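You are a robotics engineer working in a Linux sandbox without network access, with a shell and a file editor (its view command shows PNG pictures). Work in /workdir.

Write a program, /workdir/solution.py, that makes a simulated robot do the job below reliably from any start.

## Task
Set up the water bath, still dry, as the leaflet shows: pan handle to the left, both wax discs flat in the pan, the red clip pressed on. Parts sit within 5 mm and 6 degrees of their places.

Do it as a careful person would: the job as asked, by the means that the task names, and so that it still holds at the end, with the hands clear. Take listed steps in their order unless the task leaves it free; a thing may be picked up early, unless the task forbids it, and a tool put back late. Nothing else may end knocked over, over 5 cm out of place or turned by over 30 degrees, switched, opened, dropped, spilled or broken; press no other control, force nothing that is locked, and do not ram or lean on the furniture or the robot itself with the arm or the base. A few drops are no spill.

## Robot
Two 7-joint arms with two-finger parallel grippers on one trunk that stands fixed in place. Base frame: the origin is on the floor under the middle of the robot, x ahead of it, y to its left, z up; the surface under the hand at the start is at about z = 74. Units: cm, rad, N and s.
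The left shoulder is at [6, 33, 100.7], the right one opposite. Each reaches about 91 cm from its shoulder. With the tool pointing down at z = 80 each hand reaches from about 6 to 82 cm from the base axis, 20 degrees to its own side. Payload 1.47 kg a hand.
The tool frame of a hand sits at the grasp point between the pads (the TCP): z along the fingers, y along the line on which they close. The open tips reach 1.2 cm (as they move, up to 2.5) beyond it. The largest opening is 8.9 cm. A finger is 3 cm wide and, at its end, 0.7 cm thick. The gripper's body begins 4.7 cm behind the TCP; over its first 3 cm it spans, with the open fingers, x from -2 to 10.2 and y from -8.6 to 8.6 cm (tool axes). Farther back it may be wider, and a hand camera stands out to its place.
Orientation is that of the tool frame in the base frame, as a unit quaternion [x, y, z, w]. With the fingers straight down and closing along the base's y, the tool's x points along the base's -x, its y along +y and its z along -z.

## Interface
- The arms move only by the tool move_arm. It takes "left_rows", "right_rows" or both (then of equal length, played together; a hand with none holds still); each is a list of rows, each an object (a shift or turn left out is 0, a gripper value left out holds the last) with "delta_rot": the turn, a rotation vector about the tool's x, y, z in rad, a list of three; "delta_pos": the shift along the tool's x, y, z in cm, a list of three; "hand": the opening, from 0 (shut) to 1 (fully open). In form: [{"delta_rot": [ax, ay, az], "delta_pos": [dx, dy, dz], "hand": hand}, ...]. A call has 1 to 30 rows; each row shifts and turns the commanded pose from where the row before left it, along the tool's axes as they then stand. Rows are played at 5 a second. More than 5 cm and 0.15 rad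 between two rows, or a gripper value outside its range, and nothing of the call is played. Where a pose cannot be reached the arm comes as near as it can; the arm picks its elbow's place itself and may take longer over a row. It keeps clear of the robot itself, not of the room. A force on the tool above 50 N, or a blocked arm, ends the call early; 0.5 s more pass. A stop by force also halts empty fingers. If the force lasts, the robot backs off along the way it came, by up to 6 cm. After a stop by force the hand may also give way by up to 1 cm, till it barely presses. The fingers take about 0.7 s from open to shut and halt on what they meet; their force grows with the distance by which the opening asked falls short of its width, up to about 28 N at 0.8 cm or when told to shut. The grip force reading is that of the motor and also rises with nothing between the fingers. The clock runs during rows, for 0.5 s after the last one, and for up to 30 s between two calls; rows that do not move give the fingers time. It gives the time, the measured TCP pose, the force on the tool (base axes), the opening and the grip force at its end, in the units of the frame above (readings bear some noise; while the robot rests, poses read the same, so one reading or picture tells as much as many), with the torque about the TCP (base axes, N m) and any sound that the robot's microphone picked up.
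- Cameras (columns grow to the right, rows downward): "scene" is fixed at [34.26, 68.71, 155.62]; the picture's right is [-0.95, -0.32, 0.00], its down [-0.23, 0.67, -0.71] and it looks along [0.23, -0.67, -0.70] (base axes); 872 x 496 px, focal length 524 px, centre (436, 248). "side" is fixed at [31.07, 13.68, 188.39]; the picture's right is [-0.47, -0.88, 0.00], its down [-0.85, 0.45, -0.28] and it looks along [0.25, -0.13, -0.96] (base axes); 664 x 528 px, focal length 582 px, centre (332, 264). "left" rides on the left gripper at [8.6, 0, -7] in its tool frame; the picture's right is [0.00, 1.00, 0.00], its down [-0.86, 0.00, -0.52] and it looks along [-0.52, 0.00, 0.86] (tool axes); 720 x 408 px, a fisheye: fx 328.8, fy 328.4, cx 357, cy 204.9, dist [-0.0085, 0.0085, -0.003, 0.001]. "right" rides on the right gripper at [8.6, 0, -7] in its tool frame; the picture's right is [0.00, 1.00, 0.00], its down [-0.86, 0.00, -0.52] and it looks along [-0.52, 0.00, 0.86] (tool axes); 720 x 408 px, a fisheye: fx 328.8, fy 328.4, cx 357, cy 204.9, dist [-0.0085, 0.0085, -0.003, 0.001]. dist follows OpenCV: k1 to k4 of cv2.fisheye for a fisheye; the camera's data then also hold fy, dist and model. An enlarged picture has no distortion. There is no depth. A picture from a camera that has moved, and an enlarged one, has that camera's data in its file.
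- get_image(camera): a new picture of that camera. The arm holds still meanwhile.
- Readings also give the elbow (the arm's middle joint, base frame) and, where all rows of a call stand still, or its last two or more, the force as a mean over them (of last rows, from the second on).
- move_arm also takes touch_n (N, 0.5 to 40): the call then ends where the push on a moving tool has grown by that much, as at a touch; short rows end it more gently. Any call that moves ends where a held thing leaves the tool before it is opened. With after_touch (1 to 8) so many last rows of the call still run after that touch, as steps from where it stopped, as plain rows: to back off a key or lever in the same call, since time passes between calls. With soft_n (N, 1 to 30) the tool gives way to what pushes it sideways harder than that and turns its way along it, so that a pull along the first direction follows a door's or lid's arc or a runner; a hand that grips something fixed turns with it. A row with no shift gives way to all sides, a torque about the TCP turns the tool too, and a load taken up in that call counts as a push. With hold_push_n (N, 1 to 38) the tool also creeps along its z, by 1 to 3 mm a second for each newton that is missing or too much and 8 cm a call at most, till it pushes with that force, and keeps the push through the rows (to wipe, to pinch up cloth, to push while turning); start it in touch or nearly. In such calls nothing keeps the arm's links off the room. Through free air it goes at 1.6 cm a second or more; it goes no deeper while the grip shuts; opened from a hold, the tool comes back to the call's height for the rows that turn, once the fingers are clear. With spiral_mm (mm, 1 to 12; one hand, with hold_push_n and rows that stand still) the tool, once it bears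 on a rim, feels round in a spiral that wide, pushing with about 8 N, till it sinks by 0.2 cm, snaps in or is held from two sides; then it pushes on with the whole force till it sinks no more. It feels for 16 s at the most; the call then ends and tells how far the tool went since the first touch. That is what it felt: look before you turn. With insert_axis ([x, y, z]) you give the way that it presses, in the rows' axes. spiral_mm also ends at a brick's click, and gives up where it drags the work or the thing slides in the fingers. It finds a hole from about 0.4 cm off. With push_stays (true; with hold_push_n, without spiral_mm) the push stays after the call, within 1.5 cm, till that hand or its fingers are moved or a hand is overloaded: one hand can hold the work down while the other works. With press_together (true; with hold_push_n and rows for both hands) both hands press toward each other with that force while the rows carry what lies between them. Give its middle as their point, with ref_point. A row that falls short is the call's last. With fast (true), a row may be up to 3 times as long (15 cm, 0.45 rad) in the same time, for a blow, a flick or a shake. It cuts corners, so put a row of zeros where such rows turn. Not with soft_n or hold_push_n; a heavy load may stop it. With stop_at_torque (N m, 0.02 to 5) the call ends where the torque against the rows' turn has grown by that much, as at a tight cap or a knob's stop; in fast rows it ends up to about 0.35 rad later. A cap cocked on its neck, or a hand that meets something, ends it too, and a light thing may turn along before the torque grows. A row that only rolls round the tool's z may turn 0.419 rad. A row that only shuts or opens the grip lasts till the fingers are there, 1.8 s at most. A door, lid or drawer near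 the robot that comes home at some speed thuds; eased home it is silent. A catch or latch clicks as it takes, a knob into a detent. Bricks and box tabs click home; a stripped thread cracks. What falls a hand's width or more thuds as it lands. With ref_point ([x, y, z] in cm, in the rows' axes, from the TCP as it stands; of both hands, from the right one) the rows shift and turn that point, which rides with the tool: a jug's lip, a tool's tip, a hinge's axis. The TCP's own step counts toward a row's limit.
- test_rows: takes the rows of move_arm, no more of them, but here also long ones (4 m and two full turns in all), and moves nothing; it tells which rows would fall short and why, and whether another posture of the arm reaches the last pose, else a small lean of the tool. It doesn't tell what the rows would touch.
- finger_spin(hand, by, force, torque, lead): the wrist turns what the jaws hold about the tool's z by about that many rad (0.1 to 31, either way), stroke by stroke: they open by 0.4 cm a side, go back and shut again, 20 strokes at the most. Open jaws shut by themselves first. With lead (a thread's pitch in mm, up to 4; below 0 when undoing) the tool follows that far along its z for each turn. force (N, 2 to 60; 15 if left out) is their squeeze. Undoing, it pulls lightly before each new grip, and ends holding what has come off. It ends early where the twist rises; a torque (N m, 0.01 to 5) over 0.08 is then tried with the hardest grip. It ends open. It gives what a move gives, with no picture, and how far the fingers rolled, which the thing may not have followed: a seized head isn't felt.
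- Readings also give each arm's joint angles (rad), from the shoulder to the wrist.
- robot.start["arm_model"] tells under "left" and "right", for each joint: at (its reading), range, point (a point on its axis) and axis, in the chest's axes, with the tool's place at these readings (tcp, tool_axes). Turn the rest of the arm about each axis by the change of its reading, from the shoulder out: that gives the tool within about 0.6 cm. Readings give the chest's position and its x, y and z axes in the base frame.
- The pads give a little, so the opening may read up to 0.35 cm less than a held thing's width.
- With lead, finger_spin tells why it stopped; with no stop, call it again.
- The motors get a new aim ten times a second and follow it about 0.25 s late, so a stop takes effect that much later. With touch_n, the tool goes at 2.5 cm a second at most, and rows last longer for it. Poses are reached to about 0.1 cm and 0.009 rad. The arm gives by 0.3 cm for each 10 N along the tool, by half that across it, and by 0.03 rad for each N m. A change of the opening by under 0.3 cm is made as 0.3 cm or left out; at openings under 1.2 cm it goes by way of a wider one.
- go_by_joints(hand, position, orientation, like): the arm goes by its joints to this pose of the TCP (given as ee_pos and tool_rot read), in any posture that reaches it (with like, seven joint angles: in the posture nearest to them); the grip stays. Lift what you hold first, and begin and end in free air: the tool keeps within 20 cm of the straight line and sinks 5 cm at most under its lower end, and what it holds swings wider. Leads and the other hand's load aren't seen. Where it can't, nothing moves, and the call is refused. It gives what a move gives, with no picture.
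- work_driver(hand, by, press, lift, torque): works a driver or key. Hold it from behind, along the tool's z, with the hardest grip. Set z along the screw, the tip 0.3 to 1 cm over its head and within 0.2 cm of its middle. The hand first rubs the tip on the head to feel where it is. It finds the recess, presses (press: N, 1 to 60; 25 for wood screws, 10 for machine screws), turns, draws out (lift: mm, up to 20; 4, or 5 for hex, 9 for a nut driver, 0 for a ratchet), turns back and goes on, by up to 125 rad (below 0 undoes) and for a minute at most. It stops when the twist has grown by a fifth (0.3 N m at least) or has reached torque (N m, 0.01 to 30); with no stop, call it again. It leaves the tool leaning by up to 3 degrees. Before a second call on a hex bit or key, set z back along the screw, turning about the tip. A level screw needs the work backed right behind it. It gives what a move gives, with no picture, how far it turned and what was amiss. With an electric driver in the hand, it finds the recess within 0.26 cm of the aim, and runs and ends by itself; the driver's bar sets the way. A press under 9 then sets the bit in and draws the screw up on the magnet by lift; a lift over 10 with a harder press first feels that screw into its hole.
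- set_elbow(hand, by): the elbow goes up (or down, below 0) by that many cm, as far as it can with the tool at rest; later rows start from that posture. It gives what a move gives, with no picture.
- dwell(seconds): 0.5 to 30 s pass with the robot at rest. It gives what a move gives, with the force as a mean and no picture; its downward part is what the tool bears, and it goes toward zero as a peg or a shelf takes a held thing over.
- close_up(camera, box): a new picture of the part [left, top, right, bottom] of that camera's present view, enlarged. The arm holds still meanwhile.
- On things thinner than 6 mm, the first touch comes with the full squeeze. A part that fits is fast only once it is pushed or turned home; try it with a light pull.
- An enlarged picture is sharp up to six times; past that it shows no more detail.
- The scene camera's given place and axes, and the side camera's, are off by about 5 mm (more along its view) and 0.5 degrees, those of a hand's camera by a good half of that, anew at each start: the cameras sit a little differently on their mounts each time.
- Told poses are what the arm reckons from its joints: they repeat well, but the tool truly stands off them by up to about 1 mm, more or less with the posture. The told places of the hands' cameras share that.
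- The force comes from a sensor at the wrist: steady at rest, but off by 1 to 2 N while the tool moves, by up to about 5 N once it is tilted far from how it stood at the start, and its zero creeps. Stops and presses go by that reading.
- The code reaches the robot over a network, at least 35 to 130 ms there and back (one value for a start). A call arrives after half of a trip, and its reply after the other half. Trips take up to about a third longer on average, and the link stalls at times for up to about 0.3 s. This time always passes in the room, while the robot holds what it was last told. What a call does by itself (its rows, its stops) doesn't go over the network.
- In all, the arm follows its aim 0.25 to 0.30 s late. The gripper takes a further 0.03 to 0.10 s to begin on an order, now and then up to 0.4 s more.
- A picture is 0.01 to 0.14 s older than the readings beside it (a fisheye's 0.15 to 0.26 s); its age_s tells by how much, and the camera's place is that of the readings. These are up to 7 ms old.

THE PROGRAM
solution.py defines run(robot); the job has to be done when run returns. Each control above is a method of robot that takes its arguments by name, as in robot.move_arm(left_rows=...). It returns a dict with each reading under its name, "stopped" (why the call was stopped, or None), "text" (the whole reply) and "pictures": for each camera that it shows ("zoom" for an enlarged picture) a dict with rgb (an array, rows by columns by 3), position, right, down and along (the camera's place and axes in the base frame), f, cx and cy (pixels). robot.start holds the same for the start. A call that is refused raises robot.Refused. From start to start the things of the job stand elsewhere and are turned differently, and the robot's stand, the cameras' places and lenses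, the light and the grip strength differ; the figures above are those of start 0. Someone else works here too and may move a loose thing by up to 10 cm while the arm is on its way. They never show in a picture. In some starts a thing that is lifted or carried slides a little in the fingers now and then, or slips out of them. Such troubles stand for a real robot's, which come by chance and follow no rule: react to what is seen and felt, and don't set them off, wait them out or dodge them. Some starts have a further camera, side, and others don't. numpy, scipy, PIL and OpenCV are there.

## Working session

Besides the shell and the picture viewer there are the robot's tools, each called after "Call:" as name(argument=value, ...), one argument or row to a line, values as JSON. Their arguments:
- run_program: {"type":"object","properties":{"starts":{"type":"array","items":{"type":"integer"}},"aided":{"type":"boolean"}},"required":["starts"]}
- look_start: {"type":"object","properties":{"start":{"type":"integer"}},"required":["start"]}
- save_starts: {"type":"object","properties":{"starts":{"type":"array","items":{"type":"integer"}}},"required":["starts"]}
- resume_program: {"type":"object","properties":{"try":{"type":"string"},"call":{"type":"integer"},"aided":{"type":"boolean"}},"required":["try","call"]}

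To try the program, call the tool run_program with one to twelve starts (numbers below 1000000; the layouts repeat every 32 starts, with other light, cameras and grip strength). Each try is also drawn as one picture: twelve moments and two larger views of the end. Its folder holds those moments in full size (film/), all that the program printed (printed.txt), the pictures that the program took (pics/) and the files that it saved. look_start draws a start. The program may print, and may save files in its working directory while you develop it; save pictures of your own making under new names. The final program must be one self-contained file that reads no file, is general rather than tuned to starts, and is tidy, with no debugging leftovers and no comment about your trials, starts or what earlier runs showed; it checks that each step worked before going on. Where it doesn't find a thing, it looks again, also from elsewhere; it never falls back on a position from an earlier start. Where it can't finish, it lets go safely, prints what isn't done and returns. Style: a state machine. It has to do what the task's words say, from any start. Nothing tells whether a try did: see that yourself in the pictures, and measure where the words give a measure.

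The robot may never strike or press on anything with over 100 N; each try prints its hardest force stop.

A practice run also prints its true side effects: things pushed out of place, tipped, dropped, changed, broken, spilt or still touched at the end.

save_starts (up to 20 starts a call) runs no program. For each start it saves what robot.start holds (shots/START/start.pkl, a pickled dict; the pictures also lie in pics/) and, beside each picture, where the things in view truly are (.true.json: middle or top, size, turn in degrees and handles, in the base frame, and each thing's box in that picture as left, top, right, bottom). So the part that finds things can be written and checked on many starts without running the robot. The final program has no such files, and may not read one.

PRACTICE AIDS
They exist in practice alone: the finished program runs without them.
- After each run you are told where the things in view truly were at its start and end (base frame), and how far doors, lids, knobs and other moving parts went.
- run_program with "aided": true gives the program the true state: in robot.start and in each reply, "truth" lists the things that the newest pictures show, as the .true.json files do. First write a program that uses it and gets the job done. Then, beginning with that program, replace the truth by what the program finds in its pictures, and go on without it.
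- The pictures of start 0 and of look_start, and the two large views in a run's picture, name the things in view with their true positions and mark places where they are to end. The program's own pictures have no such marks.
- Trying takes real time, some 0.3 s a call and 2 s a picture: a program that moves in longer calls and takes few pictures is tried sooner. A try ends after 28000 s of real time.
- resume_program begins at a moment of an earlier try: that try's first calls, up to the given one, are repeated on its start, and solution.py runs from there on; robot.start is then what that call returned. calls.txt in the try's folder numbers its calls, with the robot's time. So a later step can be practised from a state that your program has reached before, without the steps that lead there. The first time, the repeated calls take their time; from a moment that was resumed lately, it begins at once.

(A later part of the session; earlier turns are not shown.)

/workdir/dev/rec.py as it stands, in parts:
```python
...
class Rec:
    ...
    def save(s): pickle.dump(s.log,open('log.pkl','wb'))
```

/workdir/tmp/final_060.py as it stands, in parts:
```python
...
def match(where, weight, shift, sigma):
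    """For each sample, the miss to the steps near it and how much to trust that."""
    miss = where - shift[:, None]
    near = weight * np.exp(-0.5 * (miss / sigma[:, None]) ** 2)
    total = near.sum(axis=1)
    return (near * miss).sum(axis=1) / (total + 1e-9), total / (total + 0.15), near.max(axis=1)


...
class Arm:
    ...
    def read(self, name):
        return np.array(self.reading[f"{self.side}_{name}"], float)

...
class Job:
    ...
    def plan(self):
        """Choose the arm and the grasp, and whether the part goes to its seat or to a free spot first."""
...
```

View /workdir/tmp/a.png

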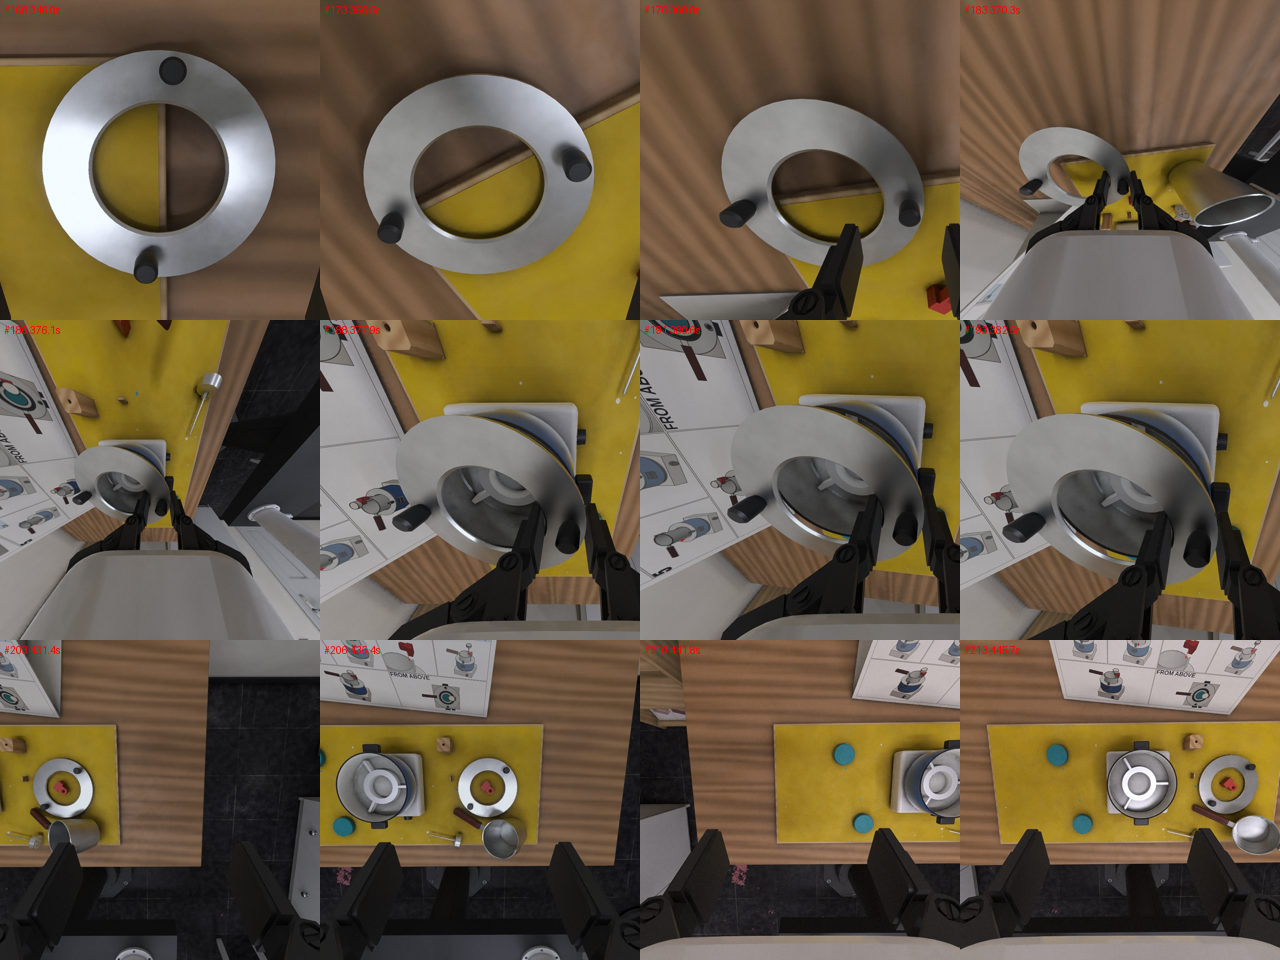

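View /workdir/tmp/b.png

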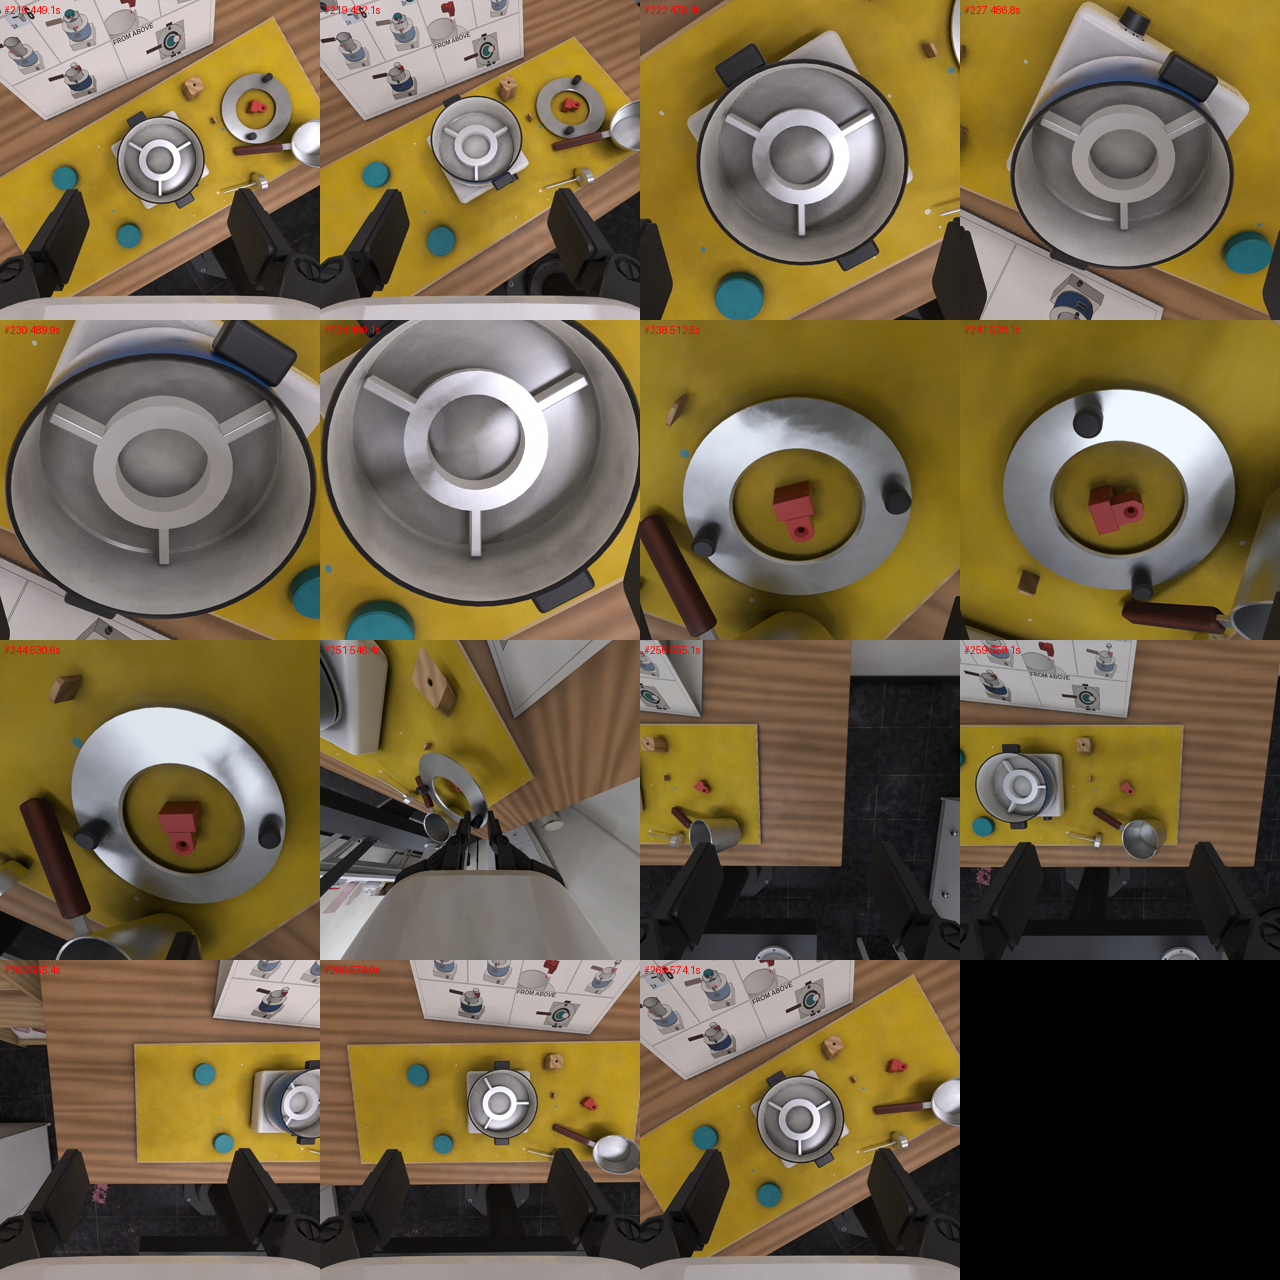

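View /workdir/runs/060_start24/pics/289_zoom.png

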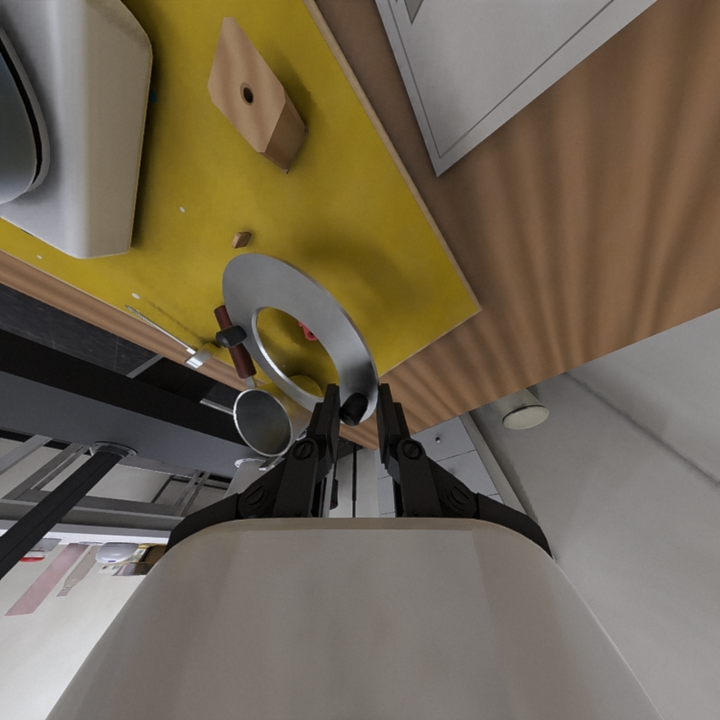

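```bash
cd /workdir && cat src/20_shapes.py; cat src/70_planner.py
```

```text
# ---------------------------------------------------------------------------------------------
# The things and the hand.  A part's origin is the middle of its foot.  In the finished bath all
# parts have the warmer's axes: x to the robot's right, y away from it.
# ---------------------------------------------------------------------------------------------

PLATE_TOP, BOARD_THICKNESS, COLLAR_PLAY = 5.75, 1.3, 0.35
PAN_FLARE, TAB_X, TAB_TOP = 0.087, 4.635, 10.2
SLOT_X, EYE_X, CLIP_TOP = 0.962, -0.83, 2.2
STEM_LENGTH = 7.6

WARMER = Shape([Tube(0, 6.43, 4.9, PLATE_TOP - 0.1, rims="ot", sides=False),
                box(both(7.47), both(7.47), (0.53, 4.92), "outline", bevel=0.5),
                box((2.4, 4.5), (-8.8, -7.4), (1.4, 3.5), "none")], 0.5)
BOARD = Shape([box(both(38), (-17, 15), (-BOARD_THICKNESS, 0))], 1.0)
TABLE = Shape([box(both(90), (-21, 60), (-9, -BOARD_THICKNESS), "none")])
BLOCK = Shape([box((12, 15), (8, 11), (0, 4.6))], 0.2)
PEG = Shape([box((14.35, 14.65), (0.8, 2.2), (0, 1.9))], 0.1)

# Where to look first for the clip and the thermometer, in the warmer's frame.
ON_PEG = [pose((14.5 - SLOT_X, 1.5, 0.65))]
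IN_BLOCK = [pose((13.6, 9.4, STEM_LENGTH + z)) for z in (0.3, 0.9, 1.5)]


def leaflet_shape(half_width, height=26.5):
    """The leaning leaflet; its origin is the middle of its front lower edge."""
    depth = 0.71 * height
    face = [(x, y, z) for x in both(half_width) for y, z in ((0, 0), (depth, height))]
    return Shape([Hull(face + [(x, depth + 1, 0) for x in both(half_width)], "outline")], 1.0)


LEAFLET = leaflet_shape(21)

# The room behind the board that the hands keep out of while the leaflet has not been found.
LEAFLET_ROOM, LEAFLET_ROOM_PLACE = leaflet_shape(38), pose((0, 16, -BOARD_THICKNESS))

POT = Shape([Tube(6.9, 7.16, 5.7, 5.92, rims="ot it", sides=False),
             Tube(6.9, 7.05, 0.5, 5.7, rims=""),
             Tube(0, 6.9, 0, 0.25, rims="", sides=False)]
            + [box(both(1.54), (s * 7.0, s * 8.73), (3.75, 5.1), "outline", bevel=0.15)
               for s in both(1)], 0.5)
TRIVET = Shape([Tube(2.575, 3.79, 0, 1.62)]
               + [box((3.5, 6.5), both(0.27), (0, 1.6), yaw=k * 120 * DEG) for k in range(3)], 0.3)
COLLAR = Shape([Tube(4.58, 7.6, 0.8, 1.04, rims="ot it", sides=False),
                Tube(6.2, 6.7, 0, 0.8, rims="", sides=False)]
               + [Tube(0, 0.78, 1.04, 2.72, at=(0, s * 6.4), rims="ot") for s in both(1)], 0.4,
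               marks=[Tube(4.39, 5, 0.75, 1, rims="ib", sides=False)])
PAN = Shape([Tube(4.23, 4.48, 8.2, 8.41, rims="ot it", sides=False),
             Tube(0, 3.7, 0, 0.22, rims="", sides=False)]
            + [Tube(3.6 + PAN_FLARE * z, 3.73 + PAN_FLARE * z, z, z + 2, rims="", sides=False)
               for z in (0.3, 2.3, 4.3, 6.2)]
            + [Hull(np.vstack([box_corners((4.487, 4.783), both(0.68), (7.1, TAB_TOP - 0.18)),
                               box_corners((4.487, 4.783), both(0.5), (TAB_TOP,))])),
               box((-14.45, -5.83), both(0.87), (7.14, 8.51), "outline", bevel=0.25),
               box((-6, -4.3), both(0.59), (7.75, 7.98))], 0.25,
            marks=[cone((3.75, 0), (4.48, 8.41), 48), Tube(3.57, 5, 0.27, 1, rims="ib", sides=False)])
HANDLE_ROOM = Shape([box((-15.2, -7), both(2.0), (6.6, 9.0), "none")])
DISC = Shape([Tube(0, 2.6, 0.15, 1.45, sides=False), Tube(0, 2.45, 0, 1.6, sides=False)], 0.3)
CLIP = Shape([box((0.274, 1.65), both(1.18), (0, CLIP_TOP)),
              prism([(x, s * y) for x, y in ((0.32, 0.8), (-1.23, 0.8), (-1.63, 0.4))
                     for s in both(1)], 1.03, CLIP_TOP + 0.03)], 0.12,
             marks=[Tube(0, 0.47, 1, CLIP_TOP + 0.03, at=(EYE_X, 0), rims="ot", sides=False)])
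THERMOMETER = Shape([Tube(0, 1.89, 0, 1.2), cone((1.85, 0), (1.65, -0.2), 36), Tube(0, 0.48, -1.0, 0, rims=""),
                     Tube(0, 0.17, 0.4 - STEM_LENGTH, -0.5, rims=""),
                     cone((0.17, 0.4 - STEM_LENGTH), (0.05, -STEM_LENGTH), 12)], 0.2)

FULL_GAP, PAD_CORNER = 8.9, 1.4
CAMERA_MOUNT = pose((8.625, 0, -7.09), turn(-31.144 * DEG * EY) @ turn(90 * DEG * EZ))
HAND_BODY = Hull(np.vstack([box_corners((-2.7, 3.6), both(5.3), (-4.7,)),
                            box_corners(both(4.1), both(5.3), (-16,))]), "none")
WRIST = [box((-5.8, -3.3), both(1.6), (-12, -8.2), "none"),
         Hull(apply(CAMERA_MOUNT, box_corners(both(1.5), both(1.5), (-2.9, 0.2))), "none"),
         Hull(np.vstack([box_corners((3, 4), both(0.7), (-13.2, -11.6)),
                         box_corners((8.5, 10), both(0.7), (-10, -8.2))]), "none"),
         Tube(0, 4.8, -21, -15, rims="", sides=False),
         prism(10 * ring_points(8)[:, :2], -30, -20, "none")]


def finger_reach(gap):
    """How far the fingertips stand beyond the TCP at an opening."""
    return np.sqrt(5.5 ** 2 - (gap / 2 - 0.9) ** 2) - 3.04


def finger_solids(gap, side):
    """One finger with its pad and its links, in the tool's frame."""
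    y, tip = gap / 2, finger_reach(gap)

    def slab(half_outline, y0, y1):
        return Hull([(s * x, side * (y + dy), tip - depth) for x, depth in half_outline
                     for s in both(1) for dy in (y0, y1)], "outline")

    def link(joints, radius, half_width, shows):
        return Hull([(x, side * (cy + a), cz + b) for x in both(half_width) for cy, cz in joints
                     for a, b, _ in radius * ring_points(12)], shows)

    pivot = (y + 2.6, tip - 6.05)
    inner_pivot = (y + 1.09, tip - 4.58)
    swing = unit(np.subtract(pivot, (3.5, -9.09)))
    knuckle = pivot + 1.6 * swing[::-1] * [1, -1] - 0.5 * swing
    return [slab([(1.57, 3.99), (1.57, 0.37), (1.46, 0.11), (1.2, 0)], 0.2, 0.69),
            slab([(1.545, 3.86), (1.545, 0.33), (1.3, 0.09)], 0.01, 0.2),
            slab([(0.73, 4.2), (0.73, 1.38), (0.63, 1.01), (0.37, 0.75), (0, 0.65)], 0.69, 1.4),
            link([inner_pivot, (2, -7.59)], 0.6, 1.32, "outline"),
            link([inner_pivot, pivot], 0.68, 0.9, "none"),
            link([pivot, knuckle, (4.5, -9.09)], 0.7, 0.7, "none")]


@lru_cache(maxsize=None)
def _hand_shape(gap, whole):
    return Shape(finger_solids(gap, 1) + finger_solids(gap, -1) + [HAND_BODY] + WRIST * whole, 0.15)


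def fingers_shape(gap):
    """What the hand's own camera can see of it."""
    return _hand_shape(round(float(gap), 2), False)


def hand_shape(gap):
    """All that must keep clear of things."""
    return _hand_shape(round(float(gap), 1), True)



# ---------------------------------------------------------------------------------------------
# Planning
# ---------------------------------------------------------------------------------------------

LEAST_ROOM, TRAVEL_ROOM, STANDOFF_ROOM = 0.15, 1.5, 2.0
TRAVEL_HEIGHT, LIFT, RUN_UP = 4.0, 4.5, 0.65
HEADROOM = Shape([Tube(0, 0.2, 1, 16)])


@dataclass
class Hold:
    """A hand on a part that lies at `place`.  Opened to `gap`, the hand comes and goes along
    the shift `standoff`."""
    arm: Arm
    grasp: Grasp
    place: np.ndarray
    gap: float
    standoff: np.ndarray
    cost: float

    @property
    def tool(self):
        return self.place @ self.grasp.tool


def reach_costs(arm, tools, rise):
    """The strain of taking each tool pose and of rising from it; infinite out of reach."""
    costs = np.full(len(tools), np.inf)
    slant = angle_between(tools[:, :3, 2], -EZ)
    index = np.flatnonzero(slant < 80 * DEG)
    if len(index):
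        low, low_reached = arm.chain.solve(tools[index])
        high, high_reached = arm.chain.solve(tools[index] + pose(rise * EZ) - np.eye(4), low)
        strain = np.maximum(arm.chain.strain(low), arm.chain.strain(high)) + 0.8 * slant[index] ** 3
        costs[index] = np.where(low_reached & high_reached, strain, np.inf)
    return costs


class Site:
    """The ways for an arm to hold a part at one of some poses, of which lower ones are better.
    With a `hover`, the part is put there from that high above; with none, it is taken away."""

    def __init__(self, arm, shape, grasps, places, things, ground, hover=None):
        self.arm, self.shape, self.grasps, self.places = arm, shape, grasps, np.array(places)
        self.things, self.ground, self.hover = things, ground, hover
        self.openings = (0.7, 1.6) if hover else (1.6, 0.8)
        self._costs, self._holds = {}, {}

    def bar(self, indices):
        self._costs.update((index, np.array([np.inf])) for index in indices)

    def least_costs(self, indices):
        """Lower bounds for the costs of some grasps."""
        fresh = [index for index in indices if index not in self._costs]
        if fresh:
            tools = self.places @ np.array([self.grasps[index].tool for index in fresh])[:, None]
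            costs = reach_costs(self.arm, tools.reshape(-1, 4, 4), self.hover or LIFT)
            heights = self.places[:, 2, 3] - self.places[:, 2, 3].min()
            self._costs.update(zip(fresh, costs.reshape(len(fresh), -1) + heights))
        return np.array([self._costs[index].min() for index in indices])

    def hold(self, index):
        """The best hold with one of the grasps, or None."""
        if index not in self._holds:
            self.least_costs([index])
            best, costs = None, self._costs[index]
            for k in np.argsort(costs):
                if costs[k] >= (best.cost - 0.3 if best else np.inf):
                    break
                hold = self._try(self.grasps[index], self.places[k], costs[k])
                if hold and (best is None or hold.cost < best.cost):
                    best = hold
            self._holds[index], self._costs[index] = best, np.array([best.cost if best else np.inf])
        return self._holds[index]

    def _try(self, grasp, place, cost):
        """The hold with the opening and the way out that leave most room, or None."""
        tool, shut = place @ grasp.tool, hand_shape(grasp.width)
        if clearance(shut, tool, self.ground, 1) < 0.1 or any(
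                clearance(shut, shifted(tool, up * EZ), self.things, 1) < LEAST_ROOM
                for up in np.arange(0, self.hover or 1, 1.5)):
            return None
        sunk = 0.0 if self.hover else clearance(self.shape, place, self.things, 0)
        ways = [-tool[:3, 2], unit(EZ - tool[2, 1] * tool[:3, 1])]
        if sunk < -0.3 and tilt(place) < 15 * DEG:
            ways = [place[:3, 2]]
        elif angle_between(*ways) < 5 * DEG:
            ways.pop()
        best = None
        for extra, way in itertools.product(self.openings, ways):
            gap = min(grasp.width + extra, FULL_GAP)
            room, length = self._way_out(hand_shape(gap), tool, way, place, sunk)
            total = cost + 3 * max(0.4 * self.openings[0] - room, 0) + 0.2 * (extra > self.openings[0])
            if room >= LEAST_ROOM and (best is None or total < best.cost) \
                    and self.arm.chain.solve([shifted(tool, length * way)])[1][0]:
                best = Hold(self.arm, grasp, place, gap, length * way, total)
            if best and room >= 0.4 * extra:
                break
        return best

    def _way_out(self, hand, tool, way, place, sunk):
        """The least room of the open hand along a way, and how far it must go to be clear.  A part
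        that is taken along may be as much `sunk` into its stand as it is at first."""
        things, least = self.things + [(self.shape, place)], np.inf
        for length in (0, 1, 2, 3, 4.5, 6, 7.5, 9, 10.5, 12, 14, 16, 18):
            room = clearance(hand, shifted(tool, length * way), things, STANDOFF_ROOM)
            least, clear = min(least, room), room >= STANDOFF_ROOM
            if length and not self.hover and least >= LEAST_ROOM:
                carried = clearance(self.shape, shifted(place, length * way), self.things, TRAVEL_ROOM)
                if carried < sunk - 0.2:
                    break
                clear = clear and carried >= TRAVEL_ROOM and length * way[2] > TRAVEL_HEIGHT + 0.2
            if clear or least < LEAST_ROOM:
                return least, length
        return 0.0, 0.0


def best_move(sources, targets, limit=np.inf):
    """The cheapest pair of holds, with one arm and one grasp, from some sites to others."""
    options = []
    for source, target in zip(sources, targets):
        indices = np.arange(len(source.grasps))
        bounds = source.least_costs(indices) + [grasp.cost for grasp in source.grasps]
        indices = indices[np.isfinite(bounds)]
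        options += [(bound, index, source, target)
                    for index, bound in zip(indices, bounds[indices] + target.least_costs(indices))]
    best = None
    for bound, index, source, target in sorted(options, key=lambda option: option[0]):
        if bound >= limit:
            break
        pick = source.hold(index)
        put = pick and target.hold(index)
        if put and pick.grasp.cost + pick.cost + put.cost < limit:
            best = Move(pick, put)
            limit = best.cost - 0.2
    return best


@dataclass
class Move:
    """The holds with which a part is taken up and put down."""
    pick: Hold
    put: Hold

    @property
    def cost(self):
        return self.pick.grasp.cost + self.pick.cost + self.put.cost


class Planner:
    """Chooses how a part gets to its seat: at once, or by way of a free spot on the board."""

    def __init__(self, scene, arms, part, grasps=None):
        self.scene, self.arms, self.part, self.grasps = scene, arms, part, grasps or part.grasps
        self.now, self.then = scene.things(part), scene.things_at_turn(part)
        self.sources = self.sites([part.pose], self.now)
        self.seats = self.seat_sites(part.alike(scene.seat(part)))

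    def seat_sites(self, seats):
        """For each arm, the ways to put the part in one of some seats."""
        sites = self.sites([shifted(T, fall * EZ) for T in seats for fall in self.part.falls],
                           self.then, self.part.hover)
        for site in sites:
            site.bar([index for index, grasp in enumerate(self.grasps) if not grasp.seats])
        return sites

    def sites(self, places, things, hover=None):
        return [Site(arm, self.part.shape, self.grasps, places, things, self.scene.ground(), hover)
                for arm in self.arms]

    def direct(self, limit=np.inf):
        """The move to the seat, once it is the part's turn."""
        return best_move(self.sites([self.part.pose], self.then), self.seats, limit)

    def hold_in_place(self):
        """A hold on the part that leaves it where it is, or None."""
        sites = self.sites([self.part.pose], self.now, 1.0)
        move = best_move(sites, sites)
        return move and move.pick

    def free_spots(self, stance):
        """Groups of poses on the board in which the part would lie clear of all else, best first."""
        shape, warmer = self.part.shape, self.scene.warmer.pose
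        spots = []
        for x, y in itertools.product(range(-32, 33, 4), range(-13, 12, 4)):
            places, rooms = [], []
            for yaw in yaws(8):
                R = turn(yaw * EZ) @ stance
                T = pose((x, y, 0) - R @ shape.centre * [1, 1, 0] - (shape.outline @ R[2]).min() * EZ, R)
                if np.all(BOARD.solids[0].distance(apply(T, shape.outline) * [1, 1, 0] - EZ) < 0):
                    places.append(warmer @ T)
                    rooms.append(clearance(shape, places[-1], self.now + self.then, 7))
            places = [T for T, room in zip(places, rooms) if room > 1.5]
            if places:
                way = separation(places[0], self.part.pose)[0]
                spots.append((0.05 * way + 0.06 * abs(x) - np.sum(rooms) / 8, places))
        return [places for _, places in sorted(spots, key=lambda spot: spot[0])]

    def by_spot(self, limit, stance=None, targets=None):
        """A move to a spot from which the seat, or other targets, can be reached, for less than
        `limit` in all."""
        stance = self.part.looks.stances[0] if stance is None else stance
        best = None
        for tried, places in enumerate(self.free_spots(stance)[:20]):
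            for place in places:
                first = best_move(self.sources, self.sites(self.part.alike(place), self.now, LIFT), limit)
                second = first and best_move(self.sites([place], self.then), targets or self.seats, limit - first.cost)
                if second:
                    best, limit = first, first.cost + second.cost
            if best and tried >= 1:
                break
        return best

    def detour(self):
        """A move to a spot from which the part can go on, with the part as nearly righted as can be."""
        stances = [self.part.looks.stances[0]]
        if angle_between(self.part.pose[2, :3], stances[0][2]) > 20 * DEG:
            stances += [*self.part.halfway, self.part.pose[:3, :3]]
        better = []
        for stance in stances:
            move = self.by_spot(np.inf, stance, better and self.sites(better, self.now, LIFT))
            if move:
                return move
            better += [T for places in self.free_spots(stance)[:4] for T in places]
        return None

    def slides(self, way):
        """The shifts along a level way over which the part can slide without meeting a thing or falling."""
        part, under = self.part, self.now + self.scene.ground()
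        least = min(clearance(part.shape, shifted(part.pose, 0.5 * EZ), self.now, 1), 0.3) - 0.1

        def free(shift):
            below = [part.foot + shift - 0.5 * EZ]
            return (clearance(part.shape, shifted(part.pose, shift + 0.5 * EZ), self.now, 1) >= least
                    and any(shape.gap_to(apply(inverse(T), below), 1) <= 0.3 for shape, T in under))

        return list(itertools.takewhile(free, np.outer(np.arange(0.7, 13, 0.7), way)))

    def tips_behind(self, way):
        """Grasps that put the shut fingertips a run-up behind the part, for a push along `way`."""
        part, tips = self.part, []
        for point, tip in itertools.product((part.foot, part.top - 1.2 * EZ), LOOSE_TOUCHES):
            behind = part.shape.radius + 5
            while behind > 0:
                room = clearance(hand_shape(0), shifted(tip.tool, point - behind * way), [(part.shape, part.pose)], 3)
                if room < 0:
                    tool = shifted(tip.tool, point - (behind + RUN_UP) * way)
                    tips.append(Grasp(inverse(part.pose) @ tool, 0, tip.cost + point[2] - part.foot[2]))
                    break
                behind -= room + 0.05
        return tips

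    def tips_on_top(self, _way):
        """Grasps that put the shut fingertips just over the part."""
        part = self.part
        return [Grasp(inverse(part.pose) @ shifted(tip.tool, part.top), 0, tip.cost) for tip in LOOSE_TOUCHES]

    def shove(self, tips):
        """A push that gives the part more room, or None."""
        part = self.part

        def worth(shift):
            return clearance(HEADROOM, pose(part.top + shift), self.now, 9) - 0.15 * np.linalg.norm(shift)

        bests = [max(shifts, key=worth) for shifts in map(self.slides, ring_points(12)) if shifts]
        for shift in sorted(bests, key=worth, reverse=True):
            if worth(shift) < worth(np.zeros(3)) + 0.2:
                break
            if move := self.push(tips, shift, self.now):
                return move
        return None

    def push(self, tips, shift, things):
        """The fingertips at the part, before and after they slide it by a shift among some things; or None."""
        planner, place = Planner(self.scene, self.arms, self.part, tips(unit(shift))), self.part.pose
        move = best_move(planner.sites([place], self.now, 1.0), planner.sites([shifted(place, shift)], things, 1.0))
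        if move and all(clearance(hand_shape(0), shifted(move.pick.tool, share * shift), things, 1) > LEAST_ROOM
                        for share in np.linspace(0, 1, 8)):
            return move
        return None


class NoWay(Trouble):
    """A hand cannot be taken to where it is wanted."""


def route(arm, target, bodies, scene, things):
    """Tool poses that lead to a target.  The straight way is raised and drawn towards the shoulder,
    as far as reach and the things in the way ask; if that won't do, the tool is also leant.
    `bodies` are the (shape, pose) pairs that ride with the tool."""
    first, last = arm.chain.solve([arm.aim, target])[0]
    first[6] = arm.joints[6] + wrap(first[6] - arm.joints[6])
    count = int(max(separation(arm.aim, target)[0] / 3, np.abs(last - first).max() / 0.13)) + 2
    line = arm.chain.forward(np.linspace(first, last, count))[0]
    line[:, :3, 3] = np.linspace(arm.aim[:3, 3], target[:3, 3], count)
    line[0], line[-1] = arm.aim, target
    inward = unit((arm.chain.points[0] - line[count // 2, :3, 3]) * [1, 1, 0])
    grid = np.tile(line[:, None, None], (1, 16, 5, 1, 1))
    grid[..., :3, 3] += 1.5 * np.arange(16)[:, None, None] * EZ + 2.5 * np.arange(5)[:, None] * inward
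    seeds = np.tile(np.linspace(first, last, count)[:, None, None], (1, 16, 5, 1))
    reached = np.zeros(grid.shape[:3], bool)
    reached[[0, -1], 0, 0] = True
    for _ in range(6):
        reached[~reached] = arm.chain.solve(grid[~reached], seeds[~reached])[1]
        path = shortest_path(grid, reached, bodies, things, scene.board_level + TRAVEL_HEIGHT)
        if path or reached.all():
            break
        grid[~reached, :3, :3] = turn(5 * DEG * np.cross(EZ, inward)) @ grid[~reached, :3, :3]
    if not path:
        raise NoWay(f"the {arm.side} hand finds no free way")
    return path


def shortest_path(grid, reached, bodies, things, floor):
    """The poses from the first to the last of a grid's lowest line, or None.  Where there is
    little room, or under the `floor`, the path only goes straight up or down."""
    start, goal = (0, 0, 0), (len(grid) - 1, 0, 0)

    @lru_cache(maxsize=None)
    def room(node):
        return min(clearance(shape, grid[node] @ T, things, TRAVEL_ROOM) for shape, T in bodies)

    def roomy(node):
        lowest = min(apply(grid[node] @ T, shape.outline)[:, 2].min() for shape, T in bodies)
        return lowest > floor and room(node) >= TRAVEL_ROOM

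    def length(a, b):
        return np.linalg.norm(np.subtract(a, b) * [3, 1.5, 3.5])

    queue, done = [(0.0, 0.0, [start])], set()
    while queue:
        _, cost, path = heapq.heappop(queue)
        node = path[-1]
        sideways = len(path) > 1 and node[::2] != path[-2][::2]
        if node in done or (sideways and not roomy(node)) \
                or room(node) < min(LEAST_ROOM, room(start) - 0.1, room(goal) - 0.1):
            continue
        if node == goal:
            return [grid[step] for step in path[1:]]
        done.add(node)
        steps = itertools.product((0, 1), (-1, 0, 1), (-1, 0, 1)) if roomy(node) else ((0, -1, 0), (0, 1, 0))
        for step in steps:
            ahead = tuple(int(k) for k in np.add(node, step))
            if min(ahead) >= 0 and np.all(np.less(ahead, reached.shape)) and reached[ahead] and ahead not in done:
                further = cost + length(node, ahead)
                heapq.heappush(queue, (further + 1.2 * length(ahead, goal), further, path + [ahead]))
    return None


def vantages(arm, shape, T, things, ground, attitudes, room):
    """Two tool poses, with some `room` about the hand, from which its camera sees much of a
    thing from different sides; or none.  `attitudes` are the outward yaws and the leans to try."""
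    centre, tools, costs = apply(T, shape.centre), [], []
    for further, yaw, lean in itertools.product((0, 6, 14), *attitudes):
        R = tool_down(yaw * arm.outward * DEG, lean * DEG)
        eye = centre - (15 + 1.3 * shape.radius + further) * R @ CAMERA_MOUNT[:3, 2]
        tools.append(camera_over(eye, R))
        costs.append(0.06 * further)
    tools = np.array(tools)
    costs += reach_costs(arm, tools, 1.5)
    eyes, joints = (tools @ CAMERA_MOUNT)[:, :3, 3], arm.chain.solve(tools)[0]
    for k in np.flatnonzero(np.isfinite(costs)):
        if clearance(hand_shape(FULL_GAP), tools[k], things + ground + [(shape, T)], room) < room:
            costs[k] = np.inf
        else:
            edges = apply(T, shape.edges[facing_edges(shape, apply(inverse(T), eyes[k])), :3])
            costs[k] += 5 * np.mean(~in_sight(edges, eyes[k], things + [(fingers_shape(FULL_GAP), tools[k])]))
    apart = angle_between(eyes[:, None] - centre, eyes[None] - centre)
    pairs = ((costs + 0.15 * np.linalg.norm(joints - arm.joints, axis=1))[:, None] + costs[None]
             + 0.15 * np.linalg.norm(joints[:, None] - joints[None], axis=2)
             + 6 * np.maximum(40 * DEG - apart, 0))
    return [tools[k] for k in np.unravel_index(pairs.argmin(), pairs.shape) if np.isfinite(pairs.min())]
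```

```bash
cd /workdir && cat > solution.py <<'E'
import numpy as np
from PIL import Image
def show(r,tag):
    print(tag,r['clock'],r['right_ee_pos'],'gap',r['right_finger_gap'],'grip',r['right_grip_force'],'F',r['right_contact_force'],'T',r['right_wrist_torque'],r.get('stopped'),r.get('heard'))
def run(robot):
    r=robot.dwell(seconds=0.5); show(r,'dwell')
    for c in('right','scene'):
        Image.fromarray(robot.get_image(camera=c)['pictures'][c]['rgb']).save(f'x_{c}.png')
    r=robot.dwell(seconds=0.5); show(r,'dwell')
E
cat runs/060_start24/printed.txt | head -5; ls dev
```

```text
carry: the collar sits badly in the fingers
pick: the collar is not seen in the fingers
choose: the collar is not in sight
choose: the collar is not in sight
choose: the collar is not in sight
acc.py
b.py
ba.py
ba0.py
ba1.py
base.py
build.py
cal2.py
cal3.py
cal4.py
cal5.py
cal6.py
cal7.py
clipstat.py
colstat.py
ed.py
fin.py
h.py
lib.py
missst.py
models0.py
mont.py
off.py
ortho.py
ov.py
pads.py
pan177.py
pancol.py
rec.py
resid.py
s.py
sim.py
simdrop.py
t1.py
t10.py
t11.py
t12.py
t13.py
t2.py
t3.py
t4.py
t5.py
t6.py
t7.py
t8.py
t9.py
tools.py
why.py
worth.py
x1.py
x2.py
x3.py
x_block.py
x_contact.py
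x_drop.py
x_survey.py
```

Call:
resume_program(
  try="060_start24",
  call=253,
)

```text
start 24: the program ran to its end; ended at 554 s after 4 calls; force stops 0; side effects: steam collar is still touched; picture: runs/061_start24/film.png
truly, at the start (base frame, cm): enamel pot middle [72.6, 45.0, 78.3], turned -139.0 degrees; trivet middle [47.2, 35.0, 76.1], turned 54.0 degrees; steam collar middle [70.7, -29.5, 76.7], turned 82.0 degrees; melting pan middle [52.2, -18.8, 80.4], turned -118.0 degrees; wax disc middle [51.9, 22.4, 76.1], turned 73.0 degrees; wax disc middle [68.6, 21.9, 76.1], turned -78.0 degrees; dial thermometer middle [49.3, -4.5, 77.2], turned -14.0 degrees; thermometer clip middle [67.4, -6.5, 76.4], turned 96.0 degrees; wax warmer middle [62.4, 8.0, 78.2], turned -90.0 degrees; yellow work board middle [62.0, 8.0, 76.9], turned -90.0 degrees
truly, at the end (base frame, cm): enamel pot middle [63.1, 7.9, 84.1], turned -90.0 degrees; trivet middle [64.3, 8.8, 82.3], turned 30.0 degrees; steam collar middle [62.8, -15.5, 94.9], turned -142.0 degrees; melting pan middle [52.6, -16.2, 78.9], turned -114.0 degrees; wax disc middle [51.9, 22.4, 76.1], turned 73.0 degrees; wax disc middle [70.0, 28.1, 76.1], turned -32.0 degrees; dial thermometer middle [48.9, -4.4, 77.2], turned -14.0 degrees; thermometer clip middle [62.0, -16.0, 76.4], turned 46.0 degrees; wax warmer middle [62.4, 8.0, 78.2], turned -90.0 degrees; yellow work board middle [62.0, 8.0, 76.9], turned -90.0 degrees; water bath leaflet middle [91.4, 4.2, 87.3], turned -96.0 degrees
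dwell 551.8 [66.38, -19.88, 100.14] gap 2.68 grip 17.1 F [0.2, -0.7, -1.1] T [0.08, 0.01, -0.01] None None
dwell 553.6 [66.38, -19.88, 100.14] gap 2.68 grip 17.3 F [0.3, -0.7, -1.0] T [0.07, 0.02, -0.02] None None
```

```bash
cd /workdir && cp tmp/final_060.py solution.py && python3 - <<'E'
import glob,re,numpy as np
rows=[]
for d in sorted(glob.glob('runs/0[3-5]*_start*')):
    try: L=open(d+'/dev.txt').read().split('\n')
    except Exception: continue
    cur=None
    for l in L:
        if l.startswith('  plan') : plan=l
        m=re.match(r'#(\d+) .* (PICK|ADJUST) (\w+)',l)
        if m: cur=[d[5:],m[3],m[2],plan.split()[7] if m[2]=='PICK' else '',[]]; rows.append(cur)
        m=re.match(r'  #\d+ measure_grip (\w+).*? (\d\.\d+) \[.* tilt ([\d.]+)',l)
        if m and cur: cur[4].append((float(m[2]),float(m[3])))
        if '!!' in l and cur and cur[4] is not None and len(cur)==5 and ('fingers' in l or 'left the tool' in l or 'slipped' in l): cur.append(l[5:75])
for name in 'pot','trivet','collar','pan':
    R=[r for r in rows if r[1]==name and r[2]=='PICK' and (r[4] or len(r)>5)]
    bad=[r for r in R if len(r)>5 or max(t for s,t in r[4])>3]
    print(name,len(R),'bad',len(bad),'median tilt',np.median([r[4][0][1] for r in R if r[4]]))
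    if name in('collar','pot'):
        for r in bad: print('  ',r)
E
```

```text
pot 136 bad 6 median tilt 0.7
   ['030_start0', 'pot', 'PICK', 'sl0', [(0.72, 0.2)], "Trouble('the left arm stopped: stopped in row 5 (left hand): the held "]
   ['042_start72', 'pot', 'PICK', 'sl11', [(0.71, 10.6), (0.75, 0.4), (0.75, 0.1)]]
   ['042_start74', 'pot', 'PICK', 'sl12', [(0.75, 11.6), (0.77, 0.1), (0.78, 0.2)]]
   ['059_start192', 'pot', 'PICK', 'sl0', [(0.19, 1.8)], "Trouble('the pot is not seen in the fingers') [(array([ 0.47,  0.44, -"]
   ['059_start197', 'pot', 'PICK', 'sl0', [(0.25, 2.3)], "Trouble('the pot is not seen in the fingers') [(array([-0.3 ,  0.66,  "]
   ['059_start197', 'pot', 'PICK', 'sl9', [(0.75, 8.8), (0.75, 0.4), (0.75, 0.2)]]
trivet 121 bad 27 median tilt 0.2
collar 129 bad 24 median tilt 0.3
   ['030_start1', 'collar', 'PICK', 'sl7', [(0.84, 6.7), (0.72, 1.0)]]
   ['036_start1', 'collar', 'PICK', 'sl7', [(0.84, 6.8), (0.73, 0.3), (0.75, 0.5)]]
   ['039_start11', 'collar', 'PICK', 'sl0', [], "Trouble('the right arm stopped in row 6 (right hand): the held thing l"]
   ['039_start18', 'collar', 'PICK', 'sl0', [], "Trouble('the right arm stopped in row 6 (right hand): the held thing l"]
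   ['039_start19', 'collar', 'PICK', 'sl0', [(0.82, 0.0)], "Trouble('the right arm stopped in row 7 (right hand): the held thing l"]
   ['039_start19', 'collar', 'PICK', 'sl7', [(0.81, 7.2), (0.75, 0.3), (0.82, 0.2)]]
   ['039_start9', 'collar', 'PICK', 'sl0', [], "Trouble('the right arm stopped in row 6 (right hand): the held thing l"]
   ['040_start16', 'collar', 'PICK', 'sl0', [], "Trouble('the right arm stopped in row 6 (right hand): the held thing l"]
   ['040_start19', 'collar', 'PICK', 'sl0', [(0.85, 0.4), (0.76, 4.7), (0.73, 0.6), (0.77, 0.1)]]
   ['042_start65', 'collar', 'PICK', 'sl7', [(0.86, 6.4), (0.75, 2.7), (0.74, 0.3), (0.75, 0.1)]]
   ['042_start66', 'collar', 'PICK', 'sl16', [], "Trouble('the right arm stopped in row 7 (right hand): the held thing l"]
   ['042_start71', 'collar', 'PICK', 'sl17', [(0.87, 16.5), (0.76, 0.2), (0.77, 0.3)]]
   ['045_start103', 'collar', 'PICK', 'sl0', [], "Trouble('the right arm stopped in row 6 (right hand): the held thing l"]
   ['045_start97', 'collar', 'PICK', 'sl7', [(0.82, 6.6), (0.69, 0.3), (0.74, 0.2)]]
   ['046_start129', 'collar', 'PICK', 'sl7', [(0.83, 7.0), (0.73, 0.2), (0.73, 0.4), (0.76, 0.3)]]
   ['046_start130', 'collar', 'PICK', 'sl16', [(0.86, 1.4), (0.8, 5.0), (0.81, 0.5), (0.77, 0.3)]]
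   ['057_start148', 'collar', 'PICK', 'sl8', [(0.86, 14.2), (0.71, 0.6), (0.72, 0.3)], "Trouble('the collar sits badly in the fingers') [(array([ 0.37,  0.61,"]
   ['057_start161', 'collar', 'PICK', 'sl3', [(0.85, 6.6), (0.82, 2.1), (0.8, 0.2), (0.83, 0.4)]]
   ['058_start171', 'collar', 'PICK', 'sl0', [(0.84, 0.1), (0.75, 3.4), (0.72, 0.1), (0.74, 0.1)]]
   ['059_start180', 'collar', 'PICK', 'sl8', [(0.26, 7.6)], "Trouble('the collar is not seen in the fingers') [(array([ 0.51,  0.58"]
   ['059_start180', 'collar', 'PICK', 'sl8', [(0.18, 6.3)], "Trouble('the collar is not seen in the fingers') [(array([ 0.38,  0.59"]
   ['059_start193', 'collar', 'PICK', 'sl7', [(0.85, 6.4), (0.72, 0.4), (0.76, 0.3)]]
   ['059_start194', 'collar', 'PICK', 'sl16', [(0.81, 4.9), (0.79, 0.4), (0.8, 0.1)]]
   ['059_start195', 'collar', 'PICK', 'sl0', [(0.81, 0.3), (0.72, 3.2), (0.73, 0.1), (0.77, 0.2)]]
pan 125 bad 35 median tilt 0.4
```

```bash
cd /workdir && grep -n -B3 -A25 'IN_FINGERS' src/30_edges.py | head -120; cat dev/x_drop.py; cat dev/sim.py | head -80
```

```text
112-SLIDING = np.diag([1, 1, 1e6, 1e8, 1e8, 5.0])
113-UNTURNED = np.diag([1, 1, 1, 1e9, 1e9, 1e9])
114-SHIFTING = np.diag([1, 1, 1e6, 1e9, 1e9, 1e9])
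115:IN_FINGERS = np.diag([1, 100, 1, 300, 5, 300.0])
116-ON_MOUNT = np.diag([10, 10, 10, 2e4, 2e4, 2e4])
117-
118-
119-@dataclass
120-class Fit:
121-    """A pose, and the share of its `count` visible edge samples that all views, and each, bear out."""
122-    pose: np.ndarray
123-    score: float = 0.0
124-    count: int = 0
125-    scores: list = field(default_factory=list)
126-
127-
128-def fit_shape(shape, start, views, others=(), blur=(0.4, 0.2, 0.1, 0.05, 0.03), hold=None):
129-    """Move a shape from `start` till its edges lie on those of the views.  `blur` lists the
130-    shrinking search widths in cm; `hold` is a 6 x 6 stiffness that ties the pose to `start`."""
131-    T = start
132-    about = apply(start, shape.centre)
133-    hold = FREE if hold is None else hold
134-    for width in blur:
135-        batches = []
136-        for view in views:
137-            index = visible_edges(shape, T, view, others)
138-            if len(index) >= 5:
139-                points, pixels, normals, depth = project_edges(shape.edges[index], T, view)
140-                sigma = np.maximum(width * view.f / depth, 0.9)
def setup(job):
    """let some parts fall on purpose, early in their carry"""
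    w,sc=job.worker,job.scene; rng=np.random.default_rng(int(abs(ROBOT.start['right_ee_pos'][0]*1000+ROBOT.start['left_ee_pos'][1]*77+START['pictures']['left']['f']*1e4))+OPT.get('seed',0))
    weights=np.array(OPT.get('weights',[1,1,1,2,1,1,4,3]),float)
    faults={sc.parts[k]:rng.uniform(3,OPT.get('most',28)) for k in rng.choice(8,OPT.get('faults',2),replace=False,p=weights/weights.sum())}
    D('  * FAULTS',[(p.name[:5],round(l)) for p,l in faults.items()]); plain=Arm.move
    def move(a,targets,*x,**k):
        p=w.held
        if p in faults and a is w.arm and job.to_seat and not p.placed and 'touch_n' not in k:
            last,done=a.aim,[]
            for T in targets:
                d=separation(last,T)[0]
                if d>faults[p]:
                    plain(a,done+[blend(last,T,faults.pop(p)/d)],*x,**k); a.set_gap(a.gap+1.2); a.set_gap(max(w.grip.width-1,0))
                    D('  * DROP',p.name[:5],(inverse(sc.warmer.pose)@a.tool@inverse(w.grip.tool))[:3,3].round(0)); return 'let it fall'
                faults[p]-=d; last=T; done.append(T)
        return plain(a,targets,*x,**k)
    Arm.move=move
# planner-only simulation on synthetic layouts:  sim.py first last
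import os; os.environ['OMP_NUM_THREADS']=os.environ['OPENBLAS_NUM_THREADS']='1'
import sys,time,glob,traceback; sys.path.insert(0,'/workdir/dev')
from off import *
import lib
cv2.setNumThreads(1)
BASES=[sorted(glob.glob(d+'/s*_CHOOSE.pkl'))[0] for d in ['runs/030_start0','runs/030_start3','runs/036_start1','runs/036_start2','runs/036_start4','runs/036_start6','runs/036_start7','runs/036_start8']]
def setr(a,T,gap=None):
    q=a.chain.solve([T],[a.joints])[0][0]; q[2]*=0.5
    a.reading=dict(a.reading,**{a.side+'_ee_pos':T[:3,3],a.side+'_tool_rot':Rotation.from_matrix(T[:3,:3]).as_quat(),a.side+'_joint angles':q}); a.aim=T
    if gap is not None: a.reading[a.side+'_finger_gap']=gap
def move(a,targets,step=0,turn_step=0,gap=None,**o):
    for T in targets: setr(a,T,gap)
Arm.move=move; Arm.set_gap=lambda a,g:setr(a,a.aim,g); Arm.squeeze=lambda a,w:(setr(a,a.aim,w),True)[1]
Arm.rest=Arm.raise_elbow=lambda a:None
def gbj(a,T): setr(a,T); a.reading[a.side+'_joint angles']=a.chain.solve([T])[0][0]
Arm.go_by_joints=gbj; Arm.look=lambda a,p=None:NS(eye=(a.tool@CAMERA_MOUNT)[:3,3])
Part.fit=lambda s,starts,*a,**k:Fit(starts[0],1.0,100,[1.0]); Part.settled=lambda s,f,*a:f
Worker.glance=lambda s,p:0.0
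def mg(s): s.held.pose=s.arm.tool@inverse(s.grip.tool)
Worker.measure_grip=mg; Worker.push_home=lambda s:True; Worker.survey=lambda s,thorough:None
def ft(s,target,way,slow=.8):
    if s.held:
        T=target@inverse(s.grip.tool); target=shifted(target,(s.scene.board_level-apply(T,s.held.shape.outline)[:,2].min())*EZ)
    s.arm.move([target]); return slow>1 and not(s.held is None and slow<1)
Worker.feel_towards=ft
def low(s,hold,beyond): s.arm.move([shifted(hold.tool,max(-beyond,0)*EZ)])
Worker.lower=low
def layout(seed,tight=0.6):
    rng=np.random.default_rng(seed); job=load_job(BASES[seed%len(BASES)]); sc=job.scene; W=sc.warmer.pose
    small=[sc.thermometer,sc.clip,*sc.discs]
    for p in small: p.pose=None
    for p in [sc.pot,sc.trivet,sc.collar,sc.pan]+small:
        old=p.pose
        while True:
            R=turn(rng.uniform(0,7)*EZ)@p.looks.stances[0]
            if p in small: a=rng.uniform(0,2*np.pi); c=rng.uniform(13.5,21)*np.array([np.cos(a),np.sin(a),0])
            else: c=apply(inverse(W)@old,p.shape.centre)*[1,1,0]+rng.uniform(-3,3,3)*[1,1,0]
            T=W@pose(c-R@p.shape.centre*[1,1,0]-(p.shape.outline@R[2]).min()*EZ,R)
            if -17<c[1]<14.5 and clearance(p.shape,T,sc.things(p),4)>(tight if p in small else 1.5): p.pose=T; break
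    return job
def one(seed):
    job=layout(seed); sc=job.scene; W=inverse(sc.warmer.pose); log=[]; t=time.time(); state=State.CHOOSE; first={p:apply(W@p.pose,p.shape.centre) for p in sc.parts}
    job.robot=NS(Refused=ZeroDivisionError)
    while state not in(State.FINISH):
        try:
            new=getattr(job,state.name.lower())()
            if state is State.PLAN and new is State.PICK and (not job.to_seat or job.move.cost>3): log.append(f"{'' if job.to_seat else 'via '}{job.part.name[:5]}:{job.move.cost:.1f}")
            state=new
        except Trouble as e:
            log.append(f'!! {state.name} {job.part.name} {e} @{first[job.part][:2].round(1)}'); pickle.dump(dict(snap(job),state=state.name,start=job.worker.arms[0].robot.start),open(f'tmp/sim{seed}.pkl','wb')); break
        except Exception: log.append(traceback.format_exc()[-120:].replace('\n',' ')); break
    else: job.worker.park()
    return f'{seed} {time.time()-t:.0f}s '+' '.join(log)
if __name__=='__main__':
    from multiprocessing import Pool
    seeds=range(int(sys.argv[1]),int(sys.argv[2])) if len(sys.argv)==3 else [int(x) for x in sys.argv[1].split(',')]
    with Pool(os.cpu_count(),maxtasksperchild=1) as P:
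        for l in P.imap_unordered(one,seeds): print(l,flush=True)
```

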